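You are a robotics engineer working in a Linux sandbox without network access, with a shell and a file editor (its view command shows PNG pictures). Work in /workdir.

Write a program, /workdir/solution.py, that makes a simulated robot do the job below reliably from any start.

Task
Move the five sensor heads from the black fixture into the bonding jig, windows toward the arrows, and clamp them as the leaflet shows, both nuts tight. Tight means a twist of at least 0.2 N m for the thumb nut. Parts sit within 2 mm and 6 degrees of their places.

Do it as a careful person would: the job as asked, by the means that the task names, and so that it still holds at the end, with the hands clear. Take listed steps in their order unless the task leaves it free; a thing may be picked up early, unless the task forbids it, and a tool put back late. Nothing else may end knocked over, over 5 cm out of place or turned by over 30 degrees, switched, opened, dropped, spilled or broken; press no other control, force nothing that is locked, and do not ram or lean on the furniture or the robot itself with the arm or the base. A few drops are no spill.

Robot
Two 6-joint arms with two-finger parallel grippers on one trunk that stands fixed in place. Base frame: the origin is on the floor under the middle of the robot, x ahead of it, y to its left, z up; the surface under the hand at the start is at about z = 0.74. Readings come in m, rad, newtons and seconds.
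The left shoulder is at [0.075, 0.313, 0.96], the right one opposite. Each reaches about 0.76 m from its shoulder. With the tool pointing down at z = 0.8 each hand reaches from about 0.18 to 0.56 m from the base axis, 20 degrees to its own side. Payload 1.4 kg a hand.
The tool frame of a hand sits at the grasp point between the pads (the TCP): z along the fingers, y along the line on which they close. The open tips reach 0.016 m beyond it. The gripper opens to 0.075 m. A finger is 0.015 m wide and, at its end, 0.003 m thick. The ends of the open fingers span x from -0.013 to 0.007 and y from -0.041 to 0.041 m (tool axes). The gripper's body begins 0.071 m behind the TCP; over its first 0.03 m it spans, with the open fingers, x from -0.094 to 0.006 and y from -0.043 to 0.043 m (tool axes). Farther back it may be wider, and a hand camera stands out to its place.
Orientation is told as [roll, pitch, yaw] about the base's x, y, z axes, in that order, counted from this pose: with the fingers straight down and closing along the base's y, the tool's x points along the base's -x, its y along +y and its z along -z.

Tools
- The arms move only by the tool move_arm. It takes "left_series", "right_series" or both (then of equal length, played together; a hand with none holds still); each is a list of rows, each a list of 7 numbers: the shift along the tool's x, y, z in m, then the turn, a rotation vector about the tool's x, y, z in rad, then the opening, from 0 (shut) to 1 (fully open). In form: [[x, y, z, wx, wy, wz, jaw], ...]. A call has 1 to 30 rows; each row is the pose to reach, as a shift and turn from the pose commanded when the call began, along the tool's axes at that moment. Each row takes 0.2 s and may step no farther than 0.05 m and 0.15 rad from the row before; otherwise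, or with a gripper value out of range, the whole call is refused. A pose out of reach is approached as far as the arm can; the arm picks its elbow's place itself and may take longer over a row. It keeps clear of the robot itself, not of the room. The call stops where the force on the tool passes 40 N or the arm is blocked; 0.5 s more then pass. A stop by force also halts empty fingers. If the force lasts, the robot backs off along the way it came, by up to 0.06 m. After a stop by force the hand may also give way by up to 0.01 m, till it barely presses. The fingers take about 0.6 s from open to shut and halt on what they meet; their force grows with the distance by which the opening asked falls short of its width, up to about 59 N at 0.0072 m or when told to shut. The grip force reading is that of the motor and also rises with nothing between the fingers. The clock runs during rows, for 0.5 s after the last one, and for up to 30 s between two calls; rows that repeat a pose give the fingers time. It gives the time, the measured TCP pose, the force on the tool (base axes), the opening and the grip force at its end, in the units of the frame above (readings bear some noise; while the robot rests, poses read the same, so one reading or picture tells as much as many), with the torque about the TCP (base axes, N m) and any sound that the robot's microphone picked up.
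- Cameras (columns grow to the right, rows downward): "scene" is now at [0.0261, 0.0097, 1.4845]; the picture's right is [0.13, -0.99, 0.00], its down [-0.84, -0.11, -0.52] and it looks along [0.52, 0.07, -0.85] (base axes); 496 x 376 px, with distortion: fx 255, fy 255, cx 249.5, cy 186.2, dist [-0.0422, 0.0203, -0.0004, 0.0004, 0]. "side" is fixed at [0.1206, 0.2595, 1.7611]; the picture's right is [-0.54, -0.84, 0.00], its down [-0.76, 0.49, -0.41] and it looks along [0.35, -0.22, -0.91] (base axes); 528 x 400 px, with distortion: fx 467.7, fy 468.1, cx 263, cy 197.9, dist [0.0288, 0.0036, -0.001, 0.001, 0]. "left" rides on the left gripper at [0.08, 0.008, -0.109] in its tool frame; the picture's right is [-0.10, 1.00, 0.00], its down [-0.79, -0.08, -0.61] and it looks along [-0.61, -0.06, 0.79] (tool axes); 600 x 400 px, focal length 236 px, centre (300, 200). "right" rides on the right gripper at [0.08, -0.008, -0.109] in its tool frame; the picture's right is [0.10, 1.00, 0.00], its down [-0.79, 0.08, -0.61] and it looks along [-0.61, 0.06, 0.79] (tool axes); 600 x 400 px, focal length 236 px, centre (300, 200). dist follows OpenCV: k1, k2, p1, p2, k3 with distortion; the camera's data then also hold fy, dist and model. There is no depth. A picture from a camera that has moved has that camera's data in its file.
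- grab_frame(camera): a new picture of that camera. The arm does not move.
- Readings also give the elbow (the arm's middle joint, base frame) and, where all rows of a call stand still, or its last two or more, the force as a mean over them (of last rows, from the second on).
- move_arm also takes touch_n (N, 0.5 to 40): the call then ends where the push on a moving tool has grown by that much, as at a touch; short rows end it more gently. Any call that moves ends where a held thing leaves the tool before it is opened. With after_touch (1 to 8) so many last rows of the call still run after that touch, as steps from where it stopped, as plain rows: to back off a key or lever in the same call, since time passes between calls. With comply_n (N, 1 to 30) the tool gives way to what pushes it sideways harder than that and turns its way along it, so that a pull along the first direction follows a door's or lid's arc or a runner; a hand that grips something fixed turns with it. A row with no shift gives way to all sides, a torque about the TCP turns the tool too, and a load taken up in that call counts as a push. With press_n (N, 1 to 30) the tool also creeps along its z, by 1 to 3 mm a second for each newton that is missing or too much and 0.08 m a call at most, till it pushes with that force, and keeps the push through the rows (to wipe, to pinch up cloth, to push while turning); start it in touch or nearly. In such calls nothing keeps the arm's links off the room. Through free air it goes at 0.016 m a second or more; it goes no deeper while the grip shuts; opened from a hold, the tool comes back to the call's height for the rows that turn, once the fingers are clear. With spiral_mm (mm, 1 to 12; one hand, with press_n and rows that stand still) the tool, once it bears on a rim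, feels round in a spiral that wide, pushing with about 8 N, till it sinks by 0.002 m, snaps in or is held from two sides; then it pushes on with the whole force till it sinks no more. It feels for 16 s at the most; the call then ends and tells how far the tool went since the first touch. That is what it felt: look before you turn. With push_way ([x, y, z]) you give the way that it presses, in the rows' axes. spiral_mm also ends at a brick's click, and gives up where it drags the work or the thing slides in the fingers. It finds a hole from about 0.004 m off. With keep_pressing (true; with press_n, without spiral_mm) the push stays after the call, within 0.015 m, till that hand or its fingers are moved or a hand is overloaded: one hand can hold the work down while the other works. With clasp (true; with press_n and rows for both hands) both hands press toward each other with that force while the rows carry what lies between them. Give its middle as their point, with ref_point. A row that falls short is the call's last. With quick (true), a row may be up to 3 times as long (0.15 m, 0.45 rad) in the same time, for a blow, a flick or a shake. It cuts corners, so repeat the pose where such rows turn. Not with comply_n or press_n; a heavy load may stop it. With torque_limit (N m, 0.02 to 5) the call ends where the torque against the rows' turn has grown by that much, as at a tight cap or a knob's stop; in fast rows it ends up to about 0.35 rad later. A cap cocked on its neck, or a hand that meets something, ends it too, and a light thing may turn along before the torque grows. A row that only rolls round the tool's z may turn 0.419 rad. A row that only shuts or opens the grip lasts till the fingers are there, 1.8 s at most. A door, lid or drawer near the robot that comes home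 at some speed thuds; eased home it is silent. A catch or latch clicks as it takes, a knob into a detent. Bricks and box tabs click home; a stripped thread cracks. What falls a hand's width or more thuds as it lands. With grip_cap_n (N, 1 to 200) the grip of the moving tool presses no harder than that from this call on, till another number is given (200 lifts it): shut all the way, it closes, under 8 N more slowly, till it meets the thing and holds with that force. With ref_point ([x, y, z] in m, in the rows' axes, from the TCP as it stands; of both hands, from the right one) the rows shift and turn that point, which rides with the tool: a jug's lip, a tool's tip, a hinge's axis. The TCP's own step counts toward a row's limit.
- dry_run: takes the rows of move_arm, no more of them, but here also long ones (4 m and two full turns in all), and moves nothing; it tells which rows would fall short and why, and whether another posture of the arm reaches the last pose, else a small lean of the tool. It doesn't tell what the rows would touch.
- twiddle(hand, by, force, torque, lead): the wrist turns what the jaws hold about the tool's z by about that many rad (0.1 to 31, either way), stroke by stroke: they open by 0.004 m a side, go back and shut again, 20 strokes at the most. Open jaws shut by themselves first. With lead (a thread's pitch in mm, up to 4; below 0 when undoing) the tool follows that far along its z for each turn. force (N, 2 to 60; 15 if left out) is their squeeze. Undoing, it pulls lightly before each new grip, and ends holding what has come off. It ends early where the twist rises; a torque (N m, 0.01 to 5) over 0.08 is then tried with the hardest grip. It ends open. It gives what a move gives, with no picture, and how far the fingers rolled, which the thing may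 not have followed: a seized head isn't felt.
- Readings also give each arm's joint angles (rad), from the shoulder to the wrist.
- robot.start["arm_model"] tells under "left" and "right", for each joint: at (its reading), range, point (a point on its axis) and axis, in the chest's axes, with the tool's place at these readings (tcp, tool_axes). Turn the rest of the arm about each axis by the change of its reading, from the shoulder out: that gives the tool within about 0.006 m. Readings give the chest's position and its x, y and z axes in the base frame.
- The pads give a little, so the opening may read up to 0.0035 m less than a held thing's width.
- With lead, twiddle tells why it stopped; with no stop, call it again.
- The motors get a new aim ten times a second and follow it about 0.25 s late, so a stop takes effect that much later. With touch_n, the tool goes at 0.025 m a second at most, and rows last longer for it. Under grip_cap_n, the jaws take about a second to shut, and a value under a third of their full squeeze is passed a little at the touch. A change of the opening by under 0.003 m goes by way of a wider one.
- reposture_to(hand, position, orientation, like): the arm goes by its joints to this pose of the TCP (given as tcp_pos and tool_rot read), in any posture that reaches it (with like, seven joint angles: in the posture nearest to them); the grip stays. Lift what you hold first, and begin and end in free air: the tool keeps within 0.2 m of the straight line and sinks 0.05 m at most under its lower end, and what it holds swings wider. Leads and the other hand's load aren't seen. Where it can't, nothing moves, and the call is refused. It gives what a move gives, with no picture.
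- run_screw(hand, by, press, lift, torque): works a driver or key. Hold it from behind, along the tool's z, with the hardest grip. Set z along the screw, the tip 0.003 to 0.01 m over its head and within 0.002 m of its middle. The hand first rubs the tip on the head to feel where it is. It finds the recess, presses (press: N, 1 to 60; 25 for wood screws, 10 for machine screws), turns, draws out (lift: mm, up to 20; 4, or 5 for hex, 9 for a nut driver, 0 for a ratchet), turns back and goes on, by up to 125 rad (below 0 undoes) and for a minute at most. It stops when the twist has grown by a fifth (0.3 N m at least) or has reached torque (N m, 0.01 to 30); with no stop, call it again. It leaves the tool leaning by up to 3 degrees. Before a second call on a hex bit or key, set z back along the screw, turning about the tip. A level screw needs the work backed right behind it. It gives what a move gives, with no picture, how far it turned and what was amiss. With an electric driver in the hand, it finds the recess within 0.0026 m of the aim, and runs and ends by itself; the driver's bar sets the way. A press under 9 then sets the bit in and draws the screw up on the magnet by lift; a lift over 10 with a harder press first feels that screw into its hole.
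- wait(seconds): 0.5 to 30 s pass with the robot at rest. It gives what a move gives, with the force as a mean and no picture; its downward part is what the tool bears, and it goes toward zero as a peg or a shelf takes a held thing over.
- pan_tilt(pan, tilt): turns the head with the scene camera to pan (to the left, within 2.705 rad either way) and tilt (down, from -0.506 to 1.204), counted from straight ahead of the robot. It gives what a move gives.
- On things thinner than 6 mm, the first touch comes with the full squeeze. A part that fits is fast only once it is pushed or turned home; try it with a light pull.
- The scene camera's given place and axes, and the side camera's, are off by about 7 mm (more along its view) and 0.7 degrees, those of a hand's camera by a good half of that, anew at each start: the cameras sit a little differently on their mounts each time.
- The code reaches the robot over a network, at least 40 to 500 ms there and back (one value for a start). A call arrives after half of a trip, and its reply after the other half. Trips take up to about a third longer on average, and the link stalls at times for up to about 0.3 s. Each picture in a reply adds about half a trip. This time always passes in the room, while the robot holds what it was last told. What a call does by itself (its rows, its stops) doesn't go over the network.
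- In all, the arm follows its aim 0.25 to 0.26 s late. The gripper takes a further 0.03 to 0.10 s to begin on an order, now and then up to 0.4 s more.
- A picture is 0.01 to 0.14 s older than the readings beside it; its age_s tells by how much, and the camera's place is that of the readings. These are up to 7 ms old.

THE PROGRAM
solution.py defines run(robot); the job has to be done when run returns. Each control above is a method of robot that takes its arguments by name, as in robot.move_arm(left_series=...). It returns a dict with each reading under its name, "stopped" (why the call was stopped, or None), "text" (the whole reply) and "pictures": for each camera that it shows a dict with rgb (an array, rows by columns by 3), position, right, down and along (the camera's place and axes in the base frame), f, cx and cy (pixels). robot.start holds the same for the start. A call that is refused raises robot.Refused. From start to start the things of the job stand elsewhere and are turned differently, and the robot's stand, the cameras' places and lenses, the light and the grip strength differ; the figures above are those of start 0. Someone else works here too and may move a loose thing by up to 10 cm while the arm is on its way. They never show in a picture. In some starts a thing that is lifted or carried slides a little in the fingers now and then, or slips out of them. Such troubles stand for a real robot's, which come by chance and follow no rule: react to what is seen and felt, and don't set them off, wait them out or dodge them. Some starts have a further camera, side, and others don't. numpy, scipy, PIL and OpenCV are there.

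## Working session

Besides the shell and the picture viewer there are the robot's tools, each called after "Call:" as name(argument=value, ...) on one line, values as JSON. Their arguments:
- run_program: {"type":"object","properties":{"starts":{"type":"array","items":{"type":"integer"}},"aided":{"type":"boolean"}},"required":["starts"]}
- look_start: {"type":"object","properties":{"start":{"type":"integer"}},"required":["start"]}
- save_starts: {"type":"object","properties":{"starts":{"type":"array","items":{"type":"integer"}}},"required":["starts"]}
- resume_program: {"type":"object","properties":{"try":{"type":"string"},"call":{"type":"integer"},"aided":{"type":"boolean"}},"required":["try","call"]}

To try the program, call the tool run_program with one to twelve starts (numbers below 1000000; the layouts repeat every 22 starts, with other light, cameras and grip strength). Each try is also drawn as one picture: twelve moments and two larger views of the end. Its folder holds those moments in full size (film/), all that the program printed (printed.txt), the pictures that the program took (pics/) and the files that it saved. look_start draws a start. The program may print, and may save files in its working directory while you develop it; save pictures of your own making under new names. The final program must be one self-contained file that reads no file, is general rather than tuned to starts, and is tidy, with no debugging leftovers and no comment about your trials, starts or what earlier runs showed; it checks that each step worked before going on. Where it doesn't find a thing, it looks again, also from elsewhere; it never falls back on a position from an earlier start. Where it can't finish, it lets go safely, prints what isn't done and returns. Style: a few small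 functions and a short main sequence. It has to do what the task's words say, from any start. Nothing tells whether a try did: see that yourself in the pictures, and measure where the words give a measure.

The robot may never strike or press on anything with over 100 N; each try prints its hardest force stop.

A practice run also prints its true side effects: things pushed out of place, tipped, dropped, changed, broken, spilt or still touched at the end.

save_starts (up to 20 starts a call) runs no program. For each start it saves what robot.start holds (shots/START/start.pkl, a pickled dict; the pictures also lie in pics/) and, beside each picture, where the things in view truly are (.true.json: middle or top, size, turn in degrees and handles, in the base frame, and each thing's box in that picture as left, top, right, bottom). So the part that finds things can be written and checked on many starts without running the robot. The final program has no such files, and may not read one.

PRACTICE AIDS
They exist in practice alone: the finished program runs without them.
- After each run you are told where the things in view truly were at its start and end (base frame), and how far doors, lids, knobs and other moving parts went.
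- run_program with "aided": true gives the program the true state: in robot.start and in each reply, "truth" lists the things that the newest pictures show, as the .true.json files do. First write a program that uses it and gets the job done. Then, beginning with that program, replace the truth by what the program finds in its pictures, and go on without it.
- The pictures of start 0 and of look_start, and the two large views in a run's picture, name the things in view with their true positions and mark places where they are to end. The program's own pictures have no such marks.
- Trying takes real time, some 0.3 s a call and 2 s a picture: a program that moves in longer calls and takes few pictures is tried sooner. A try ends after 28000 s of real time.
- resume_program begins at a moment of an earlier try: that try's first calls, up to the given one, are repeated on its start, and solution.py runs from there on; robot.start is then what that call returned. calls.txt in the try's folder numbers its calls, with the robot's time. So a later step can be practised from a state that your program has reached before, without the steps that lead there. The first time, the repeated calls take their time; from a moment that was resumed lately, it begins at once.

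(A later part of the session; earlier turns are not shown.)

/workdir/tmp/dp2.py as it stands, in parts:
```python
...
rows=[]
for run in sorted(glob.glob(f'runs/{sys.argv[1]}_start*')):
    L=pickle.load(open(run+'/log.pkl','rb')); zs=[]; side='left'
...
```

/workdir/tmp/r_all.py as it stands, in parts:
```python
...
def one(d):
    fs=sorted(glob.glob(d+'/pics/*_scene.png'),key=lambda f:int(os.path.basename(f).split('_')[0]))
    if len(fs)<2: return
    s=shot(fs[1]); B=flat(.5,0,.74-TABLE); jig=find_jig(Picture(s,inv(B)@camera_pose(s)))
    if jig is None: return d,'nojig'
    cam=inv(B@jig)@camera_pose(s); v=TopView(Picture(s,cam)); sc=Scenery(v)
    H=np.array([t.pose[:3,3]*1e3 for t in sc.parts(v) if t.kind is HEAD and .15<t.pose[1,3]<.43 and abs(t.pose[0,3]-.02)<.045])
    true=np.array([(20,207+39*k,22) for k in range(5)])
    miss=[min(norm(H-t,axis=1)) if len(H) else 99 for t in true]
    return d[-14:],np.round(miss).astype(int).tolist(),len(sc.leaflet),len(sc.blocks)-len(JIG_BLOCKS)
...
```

Call:
run_program(starts=[224,230,231,232,233,234,235,236,237,238,239,240])

```text
start 224: the program ran to its end; ended at 2032 s after 1040 calls; force stops 0; side effects: none; picture: runs/064_start224/film.png
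truly, at the start (base frame, m): sensor head middle [0.52, 0.513, 0.779], turned -90.0 degrees; pressure pad middle [0.694, -0.198, 0.745], turned -131.0 degrees; sensor head middle [0.52, 0.474, 0.779], turned -90.0 degrees; pressure pad middle [0.403, 0.237, 0.745], turned 153.0 degrees; sensor head middle [0.52, 0.435, 0.779], turned -90.0 degrees; pressure pad middle [0.485, -0.132, 0.749], turned -157.0 degrees; sensor head middle [0.52, 0.396, 0.779], turned -90.0 degrees; pressure pad middle [0.462, -0.097, 0.749], turned -75.0 degrees; sensor head middle [0.52, 0.357, 0.779], turned -90.0 degrees; pressure pad middle [0.423, -0.06, 0.749], turned -151.0 degrees; clamp bar middle [0.579, 0.062, 0.745], turned -91.0 degrees; thumb nut middle [0.411, -0.013, 0.751], turned 110.0 degrees; thumb nut middle [0.355, -0.04, 0.751], turned 137.0 degrees; kitting tray middle [0.387, -0.073, 0.744], turned -57.0 degrees
truly, at the end (base frame, m): sensor head middle [0.5, 0.222, 0.761], turned 0.0 degrees; pressure pad middle [0.5, 0.078, 0.767], turned 0.0 degrees; sensor head middle [0.5, 0.186, 0.761], turned 0.0 degrees; pressure pad middle [0.5, 0.114, 0.767], turned -180.0 degrees; sensor head middle [0.5, 0.15, 0.761], turned 0.0 degrees; pressure pad middle [0.5, 0.222, 0.767], turned -180.0 degrees; sensor head middle [0.5, 0.114, 0.761], turned 0.0 degrees; pressure pad middle [0.5, 0.186, 0.767], turned 0.0 degrees; sensor head middle [0.5, 0.078, 0.761], turned 0.0 degrees; pressure pad middle [0.5, 0.15, 0.767], turned 180.0 degrees; clamp bar middle [0.5, 0.15, 0.779], turned -90.0 degrees; thumb nut middle [0.5, 0.042, 0.791], turned 107.0 degrees; thumb nut middle [0.5, 0.258, 0.791], turned 165.0 degrees
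Setback: the left arm stopped: stopped in row 10 (left hand): the held thing left the tool; the commanded pose is now the measured one.
Setback: the left arm stopped: stopped in row 7 (left hand): the held thing left the tool; the commanded pose is now the measured one.
Done: five sensor heads are clamped in the jig, and both nuts are tight.

start 230: the program ran to its end; ended at 2248 s after 930 calls; force stops 0; side effects: none; picture: runs/064_start230/film.png
truly, at the start (base frame, m): sensor head middle [0.52, 0.313, 0.779], turned -90.0 degrees; pressure pad middle [0.388, -0.442, 0.745], turned -102.0 degrees; sensor head middle [0.52, 0.274, 0.779], turned -90.0 degrees; pressure pad middle [0.457, -0.304, 0.749], turned -56.0 degrees; sensor head middle [0.52, 0.235, 0.779], turned -90.0 degrees; pressure pad middle [0.531, -0.216, 0.745], turned 85.0 degrees; sensor head middle [0.52, 0.196, 0.779], turned -90.0 degrees; pressure pad middle [0.262, -0.16, 0.745], turned 116.0 degrees; sensor head middle [0.52, 0.157, 0.779], turned -90.0 degrees; pressure pad middle [0.64, -0.211, 0.745], turned 33.0 degrees; clamp bar middle [0.581, -0.063, 0.745], turned -97.0 degrees; thumb nut middle [0.397, -0.14, 0.747], turned 179.0 degrees; thumb nut middle [0.382, 0.014, 0.747], turned -57.0 degrees; kitting tray middle [0.506, -0.374, 0.744], turned -91.0 degrees
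truly, at the end (base frame, m): sensor head middle [0.5, 0.022, 0.761], turned 0.0 degrees; pressure pad middle [0.5, 0.022, 0.767], turned 0.0 degrees; sensor head middle [0.5, -0.014, 0.761], turned 0.0 degrees; pressure pad middle [0.5, -0.05, 0.767], turned 0.0 degrees; sensor head middle [0.5, -0.05, 0.761], turned 0.0 degrees; pressure pad middle [0.5, -0.086, 0.767], turned 0.0 degrees; sensor head middle [0.5, -0.086, 0.761], turned 0.0 degrees; pressure pad middle [0.5, -0.122, 0.767], turned -1.0 degrees; sensor head middle [0.5, -0.122, 0.761], turned 0.0 degrees; pressure pad middle [0.5, -0.014, 0.767], turned -1.0 degrees; clamp bar middle [0.5, -0.05, 0.779], turned -90.0 degrees; thumb nut middle [0.5, -0.158, 0.791], turned 129.0 degrees; thumb nut middle [0.5, 0.058, 0.791], turned -77.0 degrees; kitting tray middle [0.506, -0.374, 0.744], turned -91.0 degrees
Done: five sensor heads are clamped in the jig, and both nuts are tight.

start 231: the program ran to its end; ended at 2142 s after 1095 calls; force stops 0; side effects: none; picture: runs/064_start231/film.png
truly, at the start (base frame, m): sensor head middle [0.52, 0.413, 0.779], turned -90.0 degrees; pressure pad middle [0.385, 0.046, 0.745], turned 173.0 degrees; sensor head middle [0.52, 0.374, 0.779], turned -90.0 degrees; pressure pad middle [0.585, -0.031, 0.745], turned -141.0 degrees; sensor head middle [0.52, 0.335, 0.779], turned -90.0 degrees; pressure pad middle [0.404, -0.396, 0.745], turned 17.0 degrees; sensor head middle [0.52, 0.296, 0.779], turned -90.0 degrees; pressure pad middle [0.315, -0.065, 0.745], turned 102.0 degrees; sensor head middle [0.52, 0.257, 0.779], turned -90.0 degrees; pressure pad middle [0.659, -0.171, 0.745], turned -106.0 degrees; clamp bar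 middle [0.641, -0.012, 0.745], turned -84.0 degrees; thumb nut middle [0.537, -0.352, 0.751], turned 158.0 degrees; thumb nut middle [0.526, -0.409, 0.747], turned 161.0 degrees; kitting tray middle [0.505, -0.255, 0.744], turned -90.0 degrees
truly, at the end (base frame, m): sensor head middle [0.5, 0.122, 0.761], turned 0.0 degrees; pressure pad middle [0.5, 0.014, 0.767], turned 180.0 degrees; sensor head middle [0.5, 0.086, 0.761], turned 0.0 degrees; pressure pad middle [0.5, 0.086, 0.767], turned 180.0 degrees; sensor head middle [0.5, 0.05, 0.761], turned 0.0 degrees; pressure pad middle [0.5, 0.122, 0.767], turned 0.0 degrees; sensor head middle [0.5, 0.014, 0.761], turned 0.0 degrees; pressure pad middle [0.5, 0.05, 0.767], turned 180.0 degrees; sensor head middle [0.5, -0.022, 0.761], turned 0.0 degrees; pressure pad middle [0.5, -0.022, 0.767], turned 0.0 degrees; clamp bar middle [0.501, 0.051, 0.779], turned -90.0 degrees; thumb nut middle [0.5, -0.058, 0.791], turned 140.0 degrees; thumb nut middle [0.5, 0.158, 0.791], turned -143.0 degrees
Setback: the thumb nut is not to be seen between the fingers.
Setback: the thumb nut is not where it was.
Done: five sensor heads are clamped in the jig, and both nuts are tight.

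start 232: the program ran to its end; ended at 2000 s after 1043 calls; force stops 0; side effects: none; picture: runs/064_start232/film.png
truly, at the start (base frame, m): sensor head middle [0.52, 0.413, 0.779], turned -90.0 degrees; pressure pad middle [0.361, 0.028, 0.745], turned 15.0 degrees; sensor head middle [0.52, 0.374, 0.779], turned -90.0 degrees; pressure pad middle [0.582, -0.062, 0.745], turned -137.0 degrees; sensor head middle [0.52, 0.335, 0.779], turned -90.0 degrees; pressure pad middle [0.575, -0.346, 0.749], turned -150.0 degrees; sensor head middle [0.52, 0.296, 0.779], turned -90.0 degrees; pressure pad middle [0.673, -0.153, 0.745], turned -138.0 degrees; sensor head middle [0.52, 0.257, 0.779], turned -90.0 degrees; pressure pad middle [0.365, -0.083, 0.745], turned 21.0 degrees; clamp bar middle [0.631, 0.018, 0.745], turned -87.0 degrees; thumb nut middle [0.304, -0.155, 0.747], turned 136.0 degrees; thumb nut middle [0.463, -0.437, 0.747], turned -81.0 degrees; kitting tray middle [0.526, -0.263, 0.744], turned -90.0 degrees
truly, at the end (base frame, m): sensor head middle [0.5, 0.122, 0.761], turned 0.0 degrees; pressure pad middle [0.5, 0.014, 0.767], turned 0.0 degrees; sensor head middle [0.5, 0.086, 0.761], turned 0.0 degrees; pressure pad middle [0.5, 0.086, 0.767], turned 180.0 degrees; sensor head middle [0.5, 0.05, 0.761], turned 0.0 degrees; pressure pad middle [0.5, 0.122, 0.767], turned -180.0 degrees; sensor head middle [0.5, 0.014, 0.761], turned 0.0 degrees; pressure pad middle [0.5, -0.021, 0.767], turned -180.0 degrees; sensor head middle [0.5, -0.022, 0.761], turned 0.0 degrees; pressure pad middle [0.5, 0.05, 0.767], turned 0.0 degrees; clamp bar middle [0.5, 0.051, 0.779], turned -90.0 degrees; thumb nut middle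 [0.5, -0.058, 0.791], turned 80.0 degrees; thumb nut middle [0.5, 0.158, 0.791], turned -26.0 degrees
Done: five sensor heads are clamped in the jig, and both nuts are tight.

start 233: the program ran to its end; ended at 2047 s after 1005 calls; force stops 0; side effects: none; picture: runs/064_start233/film.png
truly, at the start (base frame, m): sensor head middle [0.52, 0.463, 0.779], turned -90.0 degrees; pressure pad middle [0.356, 0.081, 0.745], turned -117.0 degrees; sensor head middle [0.52, 0.424, 0.779], turned -90.0 degrees; pressure pad middle [0.638, -0.152, 0.745], turned -143.0 degrees; sensor head middle [0.52, 0.385, 0.779], turned -90.0 degrees; pressure pad middle [0.608, -0.014, 0.745], turned 9.0 degrees; sensor head middle [0.52, 0.346, 0.779], turned -90.0 degrees; pressure pad middle [0.339, 0.002, 0.745], turned 39.0 degrees; sensor head middle [0.52, 0.307, 0.779], turned -90.0 degrees; pressure pad middle [0.628, -0.075, 0.745], turned 124.0 degrees; clamp bar middle [0.617, 0.212, 0.745], turned 69.0 degrees; thumb nut middle [0.622, 0.066, 0.747], turned 80.0 degrees; thumb nut middle [0.353, -0.165, 0.747], turned 141.0 degrees; kitting tray middle [0.505, -0.205, 0.744], turned -90.0 degrees
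truly, at the end (base frame, m): sensor head middle [0.5, 0.172, 0.761], turned 0.0 degrees; pressure pad middle [0.5, 0.064, 0.767], turned 0.0 degrees; sensor head middle [0.5, 0.136, 0.761], turned 0.0 degrees; pressure pad middle [0.5, 0.172, 0.767], turned 0.0 degrees; sensor head middle [0.5, 0.1, 0.761], turned 0.0 degrees; pressure pad middle [0.5, 0.1, 0.767], turned -180.0 degrees; sensor head middle [0.5, 0.064, 0.761], turned 0.0 degrees; pressure pad middle [0.5, 0.028, 0.767], turned 0.0 degrees; sensor head middle [0.5, 0.028, 0.761], turned 0.0 degrees; pressure pad middle [0.5, 0.137, 0.767], turned -180.0 degrees; clamp bar middle [0.5, 0.101, 0.779], turned -90.0 degrees; thumb nut middle [0.5, -0.008, 0.791], turned 19.0 degrees; thumb nut middle [0.5, 0.208, 0.791], turned 179.0 degrees
Done: five sensor heads are clamped in the jig, and both nuts are tight.

start 234: the program ran to its end; ended at 2381 s after 982 calls; force stops 0; side effects: none; picture: runs/064_start234/film.png
truly, at the start (base frame, m): sensor head middle [0.52, 0.413, 0.779], turned -90.0 degrees; pressure pad middle [0.527, -0.187, 0.749], turned -62.0 degrees; sensor head middle [0.52, 0.374, 0.779], turned -90.0 degrees; pressure pad middle [0.506, -0.352, 0.749], turned -15.0 degrees; sensor head middle [0.52, 0.335, 0.779], turned -90.0 degrees; pressure pad middle [0.368, -0.022, 0.745], turned 137.0 degrees; sensor head middle [0.52, 0.296, 0.779], turned -90.0 degrees; pressure pad middle [0.602, -0.439, 0.745], turned 164.0 degrees; sensor head middle [0.52, 0.257, 0.779], turned -90.0 degrees; pressure pad middle [0.35, -0.32, 0.745], turned 9.0 degrees; clamp bar middle [0.641, 0.107, 0.745], turned -80.0 degrees; thumb nut middle [0.369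, 0.1, 0.747], turned 119.0 degrees; thumb nut middle [0.61, -0.077, 0.747], turned -38.0 degrees; kitting tray middle [0.505, -0.255, 0.744], turned -90.0 degrees
truly, at the end (base frame, m): sensor head middle [0.5, 0.122, 0.761], turned 0.0 degrees; pressure pad middle [0.5, 0.014, 0.767], turned 0.0 degrees; sensor head middle [0.5, 0.086, 0.761], turned 0.0 degrees; pressure pad middle [0.5, 0.086, 0.767], turned -1.0 degrees; sensor head middle [0.5, 0.05, 0.761], turned 0.0 degrees; pressure pad middle [0.5, -0.022, 0.767], turned 179.0 degrees; sensor head middle [0.5, 0.014, 0.761], turned 0.0 degrees; pressure pad middle [0.5, 0.122, 0.767], turned -180.0 degrees; sensor head middle [0.5, -0.022, 0.761], turned 0.0 degrees; pressure pad middle [0.5, 0.05, 0.767], turned -1.0 degrees; clamp bar middle [0.5, 0.051, 0.779], turned -90.0 degrees; thumb nut middle [0.5, -0.058, 0.791], turned 49.0 degrees; thumb nut middle [0.5, 0.158, 0.791], turned -20.0 degrees
Done: five sensor heads are clamped in the jig, and both nuts are tight.

start 235: the program ran to its end; ended at 2657 s after 1171 calls; force stops 0; side effects: none; picture: runs/064_start235/film.png
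truly, at the start (base frame, m): sensor head middle [0.57, 0.413, 0.779], turned -90.0 degrees; pressure pad middle [0.44, -0.444, 0.745], turned 139.0 degrees; sensor head middle [0.57, 0.374, 0.779], turned -90.0 degrees; pressure pad middle [0.549, -0.364, 0.749], turned 7.0 degrees; sensor head middle [0.57, 0.335, 0.779], turned -90.0 degrees; pressure pad middle [0.416, -0.26, 0.745], turned 54.0 degrees; sensor head middle [0.57, 0.296, 0.779], turned -90.0 degrees; pressure pad middle [0.402, -0.117, 0.745], turned 118.0 degrees; sensor head middle [0.57, 0.257, 0.779], turned -90.0 degrees; pressure pad middle [0.413, -0.011, 0.745], turned -166.0 degrees; clamp bar middle [0.428, 0.233, 0.745], turned 55.0 degrees; thumb nut middle [0.658, 0.014, 0.747], turned 16.0 degrees; thumb nut middle [0.707, -0.265, 0.747], turned 114.0 degrees; kitting tray middle [0.555, -0.255, 0.744], turned -90.0 degrees
truly, at the end (base frame, m): sensor head middle [0.55, 0.122, 0.761], turned 0.0 degrees; pressure pad middle [0.55, 0.122, 0.767], turned -180.0 degrees; sensor head middle [0.55, 0.086, 0.761], turned 0.0 degrees; pressure pad middle [0.55, 0.086, 0.767], turned 0.0 degrees; sensor head middle [0.55, 0.05, 0.761], turned 0.0 degrees; pressure pad middle [0.55, 0.05, 0.767], turned 0.0 degrees; sensor head middle [0.55, 0.014, 0.761], turned 0.0 degrees; pressure pad middle [0.55, 0.014, 0.767], turned -180.0 degrees; sensor head middle [0.55, -0.022, 0.761], turned 0.0 degrees; pressure pad middle [0.55, -0.022, 0.767], turned -180.0 degrees; clamp bar middle [0.549, 0.051, 0.779], turned -90.0 degrees; thumb nut middle [0.55, 0.158, 0.791], turned -1.0 degrees; thumb nut middle [0.55, -0.058, 0.791], turned 101.0 degrees
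Setback: the sensor head does not sit right.
Setback: the fingers did not shut on the sensor head.
Setback: the fingers did not shut on the sensor head.
Done: five sensor heads are clamped in the jig, and both nuts are tight.

start 236: the program ran to its end; ended at 2477 s after 1232 calls; force stops 0; side effects: none; picture: runs/064_start236/film.png
truly, at the start (base frame, m): sensor head middle [0.52, 0.363, 0.779], turned -90.0 degrees; pressure pad middle [0.429, -0.362, 0.745], turned -23.0 degrees; sensor head middle [0.52, 0.324, 0.779], turned -90.0 degrees; pressure pad middle [0.588, -0.156, 0.745], turned -95.0 degrees; sensor head middle [0.52, 0.285, 0.779], turned -90.0 degrees; pressure pad middle [0.455, -0.305, 0.745], turned 12.0 degrees; sensor head middle [0.52, 0.246, 0.779], turned -90.0 degrees; pressure pad middle [0.664, -0.013, 0.745], turned 111.0 degrees; sensor head middle [0.52, 0.207, 0.779], turned -90.0 degrees; pressure pad middle [0.4, -0.141, 0.745], turned -90.0 degrees; clamp bar middle [0.302, 0.088, 0.745], turned 76.0 degrees; thumb nut middle [0.357, -0.079, 0.747], turned 24.0 degrees; thumb nut middle [0.574, -0.257, 0.751], turned 125.0 degrees; kitting tray middle [0.541, -0.353, 0.744], turned -90.0 degrees
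truly, at the end (base frame, m): sensor head middle [0.5, 0.072, 0.761], turned 0.0 degrees; pressure pad middle [0.5, 0.072, 0.767], turned 0.0 degrees; sensor head middle [0.5, 0.036, 0.761], turned 0.0 degrees; pressure pad middle [0.5, 0.036, 0.767], turned 0.0 degrees; sensor head middle [0.5, 0.0, 0.761], turned 0.0 degrees; pressure pad middle [0.5, 0.0, 0.767], turned 0.0 degrees; sensor head middle [0.5, -0.036, 0.761], turned 0.0 degrees; pressure pad middle [0.5, -0.036, 0.767], turned -180.0 degrees; sensor head middle [0.5, -0.072, 0.761], turned 0.0 degrees; pressure pad middle [0.5, -0.072, 0.767], turned -180.0 degrees; clamp bar middle [0.5, -0.001, 0.779], turned 90.0 degrees; thumb nut middle [0.5, -0.108, 0.791], turned -10.0 degrees; thumb nut middle [0.5, 0.108, 0.791], turned 158.0 degrees
Setback: the right arm stopped: stopped in row 2 (right hand): the held thing left the tool; the commanded pose is now the measured one.
Setback: the pressure pad is not where it was.
Setback: the pressure pad does not go into its seat.
Done: five sensor heads are clamped in the jig, and both nuts are tight.

start 237: the program ran to its end; ended at 1983 s after 1027 calls; force stops 0; side effects: none; picture: runs/064_start237/film.png
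truly, at the start (base frame, m): sensor head middle [0.52, 0.413, 0.779], turned -90.0 degrees; pressure pad middle [0.372, 0.107, 0.745], turned -169.0 degrees; sensor head middle [0.52, 0.374, 0.779], turned -90.0 degrees; pressure pad middle [0.661, -0.153, 0.745], turned 16.0 degrees; sensor head middle [0.52, 0.335, 0.779], turned -90.0 degrees; pressure pad middle [0.343, -0.099, 0.745], turned 165.0 degrees; sensor head middle [0.52, 0.296, 0.779], turned -90.0 degrees; pressure pad middle [0.319, -0.286, 0.745], turned 56.0 degrees; sensor head middle [0.52, 0.257, 0.779], turned -90.0 degrees; pressure pad middle [0.397, -0.052, 0.745], turned -158.0 degrees; clamp bar middle [0.61, 0.142, 0.745], turned -97.0 degrees; thumb nut middle [0.462, -0.28, 0.751], turned -90.0 degrees; thumb nut middle [0.634, -0.084, 0.747], turned -48.0 degrees; kitting tray middle [0.505, -0.255, 0.744], turned -90.0 degrees
truly, at the end (base frame, m): sensor head middle [0.5, 0.122, 0.761], turned 0.0 degrees; pressure pad middle [0.5, 0.014, 0.767], turned -180.0 degrees; sensor head middle [0.5, 0.086, 0.761], turned 0.0 degrees; pressure pad middle [0.5, 0.086, 0.767], turned 0.0 degrees; sensor head middle [0.5, 0.05, 0.761], turned 0.0 degrees; pressure pad middle [0.5, 0.05, 0.767], turned -180.0 degrees; sensor head middle [0.5, 0.014, 0.761], turned 0.0 degrees; pressure pad middle [0.5, 0.122, 0.767], turned 0.0 degrees; sensor head middle [0.5, -0.022, 0.761], turned 0.0 degrees; pressure pad middle [0.5, -0.021, 0.767], turned 180.0 degrees; clamp bar middle [0.499, 0.05, 0.779], turned -90.0 degrees; thumb nut middle [0.5, -0.058, 0.791], turned -91.0 degrees; thumb nut middle [0.5, 0.158, 0.791], turned -30.0 degrees
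Setback: the thumb nut is not where it was.
Done: five sensor heads are clamped in the jig, and both nuts are tight.

start 238: the program ran to its end; ended at 1911 s after 945 calls; force stops 0; side effects: none; picture: runs/064_start238/film.png
truly, at the start (base frame, m): sensor head middle [0.52, 0.363, 0.779], turned -90.0 degrees; pressure pad middle [0.365, 0.041, 0.745], turned 176.0 degrees; sensor head middle [0.52, 0.324, 0.779], turned -90.0 degrees; pressure pad middle [0.317, -0.356, 0.745], turned -83.0 degrees; sensor head middle [0.52, 0.285, 0.779], turned -90.0 degrees; pressure pad middle [0.381, -0.093, 0.745], turned -91.0 degrees; sensor head middle [0.52, 0.246, 0.779], turned -90.0 degrees; pressure pad middle [0.543, -0.326, 0.749], turned 49.0 degrees; sensor head middle [0.52, 0.207, 0.779], turned -90.0 degrees; pressure pad middle [0.362, -0.308, 0.745], turned 152.0 degrees; clamp bar middle [0.633, 0.095, 0.745], turned 77.0 degrees; thumb nut middle [0.654, -0.194, 0.747], turned -31.0 degrees; thumb nut middle [0.394, -0.038, 0.747], turned 74.0 degrees; kitting tray middle [0.525, -0.325, 0.744], turned -88.0 degrees
truly, at the end (base frame, m): sensor head middle [0.5, 0.072, 0.761], turned 0.0 degrees; pressure pad middle [0.5, -0.036, 0.767], turned 180.0 degrees; sensor head middle [0.5, 0.036, 0.761], turned 0.0 degrees; pressure pad middle [0.5, 0.072, 0.767], turned 0.0 degrees; sensor head middle [0.5, 0.0, 0.761], turned 0.0 degrees; pressure pad middle [0.5, -0.071, 0.767], turned 180.0 degrees; sensor head middle [0.5, -0.036, 0.761], turned 0.0 degrees; pressure pad middle [0.5, 0.037, 0.767], turned 0.0 degrees; sensor head middle [0.5, -0.072, 0.761], turned 0.0 degrees; pressure pad middle [0.5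, 0.0, 0.767], turned -180.0 degrees; clamp bar middle [0.499, 0.0, 0.779], turned 90.0 degrees; thumb nut middle [0.5, 0.108, 0.791], turned -19.0 degrees; thumb nut middle [0.5, -0.108, 0.791], turned 35.0 degrees
Done: five sensor heads are clamped in the jig, and both nuts are tight.

start 239: the program ran to its end; ended at 2016 s after 990 calls; force stops 0; side effects: none; picture: runs/064_start239/film.png
truly, at the start (base frame, m): sensor head middle [0.52, 0.363, 0.779], turned -90.0 degrees; pressure pad middle [0.652, -0.391, 0.745], turned -35.0 degrees; sensor head middle [0.52, 0.324, 0.779], turned -90.0 degrees; pressure pad middle [0.396, -0.319, 0.745], turned 177.0 degrees; sensor head middle [0.52, 0.285, 0.779], turned -90.0 degrees; pressure pad middle [0.411, 0.049, 0.745], turned 45.0 degrees; sensor head middle [0.52, 0.246, 0.779], turned -90.0 degrees; pressure pad middle [0.354, -0.023, 0.745], turned -36.0 degrees; sensor head middle [0.52, 0.207, 0.779], turned -90.0 degrees; pressure pad middle [0.49, -0.337, 0.749], turned -122.0 degrees; clamp bar middle [0.639, -0.109, 0.745], turned 87.0 degrees; thumb nut middle [0.313, -0.221, 0.747], turned -15.0 degrees; thumb nut middle [0.292, -0.282, 0.747], turned -18.0 degrees; kitting tray middle [0.505, -0.305, 0.744], turned -90.0 degrees
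truly, at the end (base frame, m): sensor head middle [0.5, 0.072, 0.761], turned 0.0 degrees; pressure pad middle [0.5, 0.072, 0.767], turned 0.0 degrees; sensor head middle [0.5, 0.036, 0.761], turned 0.0 degrees; pressure pad middle [0.5, 0.0, 0.767], turned 179.0 degrees; sensor head middle [0.5, 0.0, 0.761], turned 0.0 degrees; pressure pad middle [0.5, -0.036, 0.767], turned 0.0 degrees; sensor head middle [0.5, -0.036, 0.761], turned 0.0 degrees; pressure pad middle [0.5, -0.072, 0.767], turned 0.0 degrees; sensor head middle [0.5, -0.072, 0.761], turned 0.0 degrees; pressure pad middle [0.5, 0.036, 0.767], turned 180.0 degrees; clamp bar middle [0.499, 0.0, 0.779], turned 90.0 degrees; thumb nut middle [0.5, -0.108, 0.791], turned -57.0 degrees; thumb nut middle [0.5, 0.108, 0.791], turned -90.0 degrees
Setback: the pressure pad is not where it was.
Done: five sensor heads are clamped in the jig, and both nuts are tight.

start 240: the program ran to its end; ended at 2493 s after 1291 calls; force stops 0; side effects: none; picture: runs/064_start240/film.png
truly, at the start (base frame, m): sensor head middle [0.52, 0.413, 0.779], turned -90.0 degrees; pressure pad middle [0.415, -0.031, 0.745], turned -151.0 degrees; sensor head middle [0.52, 0.374, 0.779], turned -90.0 degrees; pressure pad middle [0.586, -0.106, 0.745], turned -14.0 degrees; sensor head middle [0.52, 0.335, 0.779], turned -90.0 degrees; pressure pad middle [0.318, -0.089, 0.745], turned -93.0 degrees; sensor head middle [0.52, 0.296, 0.779], turned -90.0 degrees; pressure pad middle [0.633, -0.151, 0.745], turned 166.0 degrees; sensor head middle [0.52, 0.257, 0.779], turned -90.0 degrees; pressure pad middle [0.538, -0.203, 0.749], turned 64.0 degrees; clamp bar middle [0.61, 0.117,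 0.745], turned -81.0 degrees; thumb nut middle [0.524, -0.337, 0.751], turned 24.0 degrees; thumb nut middle [0.299, -0.329, 0.747], turned 78.0 degrees; kitting tray middle [0.505, -0.255, 0.744], turned -90.0 degrees
truly, at the end (base frame, m): sensor head middle [0.5, 0.122, 0.761], turned 0.0 degrees; pressure pad middle [0.5, -0.022, 0.767], turned -180.0 degrees; sensor head middle [0.5, 0.086, 0.761], turned 0.0 degrees; pressure pad middle [0.5, 0.05, 0.767], turned 0.0 degrees; sensor head middle [0.5, 0.05, 0.761], turned 0.0 degrees; pressure pad middle [0.5, 0.014, 0.767], turned 0.0 degrees; sensor head middle [0.5, 0.014, 0.761], turned 0.0 degrees; pressure pad middle [0.5, 0.122, 0.767], turned 180.0 degrees; sensor head middle [0.5, -0.022, 0.761], turned 0.0 degrees; pressure pad middle [0.5, 0.086, 0.767], turned 0.0 degrees; clamp bar middle [0.501, 0.05, 0.779], turned -90.0 degrees; thumb nut middle [0.5, 0.158, 0.791], turned 78.0 degrees; thumb nut middle [0.5, -0.058, 0.791], turned 28.0 degrees
Setback: the clamp bar is not where it was.
Setback: not all parts are within easy reach.
Setback: the sensor head does not sit right.
Setback: the sensor head does not sit right.
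Setback: the sensor head is not to be seen between the fingers.
Done: five sensor heads are clamped in the jig, and both nuts are tight.
```

```bash
cd /workdir && cat > tmp/endchk.py <<'E'
import cv2,numpy as np,glob,os,sys
key=lambda f:int(os.path.basename(f).split('_')[0])
A,B=[],[]
for d in sorted(glob.glob(f'runs/{sys.argv[1]}_start*')):
    fs=sorted(glob.glob(d+'/pics/*_scene.png'),key=key)
    last=cv2.imread(sorted(glob.glob(d+'/film/*.png'))[-1]); mid=cv2.imread(fs[1])
    w=int(round(400*mid.shape[1]/mid.shape[0])); x=(last.shape[1]-w)//2
    last=cv2.resize(last[:,x:x+w],mid.shape[1::-1],interpolation=cv2.INTER_AREA)
    g=[cv2.cvtColor(i,cv2.COLOR_BGR2GRAY) for i in (mid,cv2.imread(fs[-1]),last)]
    m=cv2.resize(np.hstack([np.dstack([g[0],g[1],g[0]])[40:250,70:430],last[40:250,70:430]]),(720,210)); cv2.putText(m,d[-3:],(3,205),0,.55,(0,0,255),2); A.append(m)
    ims=[cv2.resize(cv2.imread(sorted(glob.glob(d+f'/pics/*_{s}.png'),key=key)[-1])[:220],(360,132)) for s in('left','right')]
    A[-1]=np.vstack([m,np.hstack(ims)])
for k in range(2):
    cv2.imwrite(f'tmp/end{k}.png',np.vstack([np.hstack(A[i:i+2]) for i in range(6*k,6*k+6,2)]))
E
python3 tmp/endchk.py 064
```

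```text
(no output)
```

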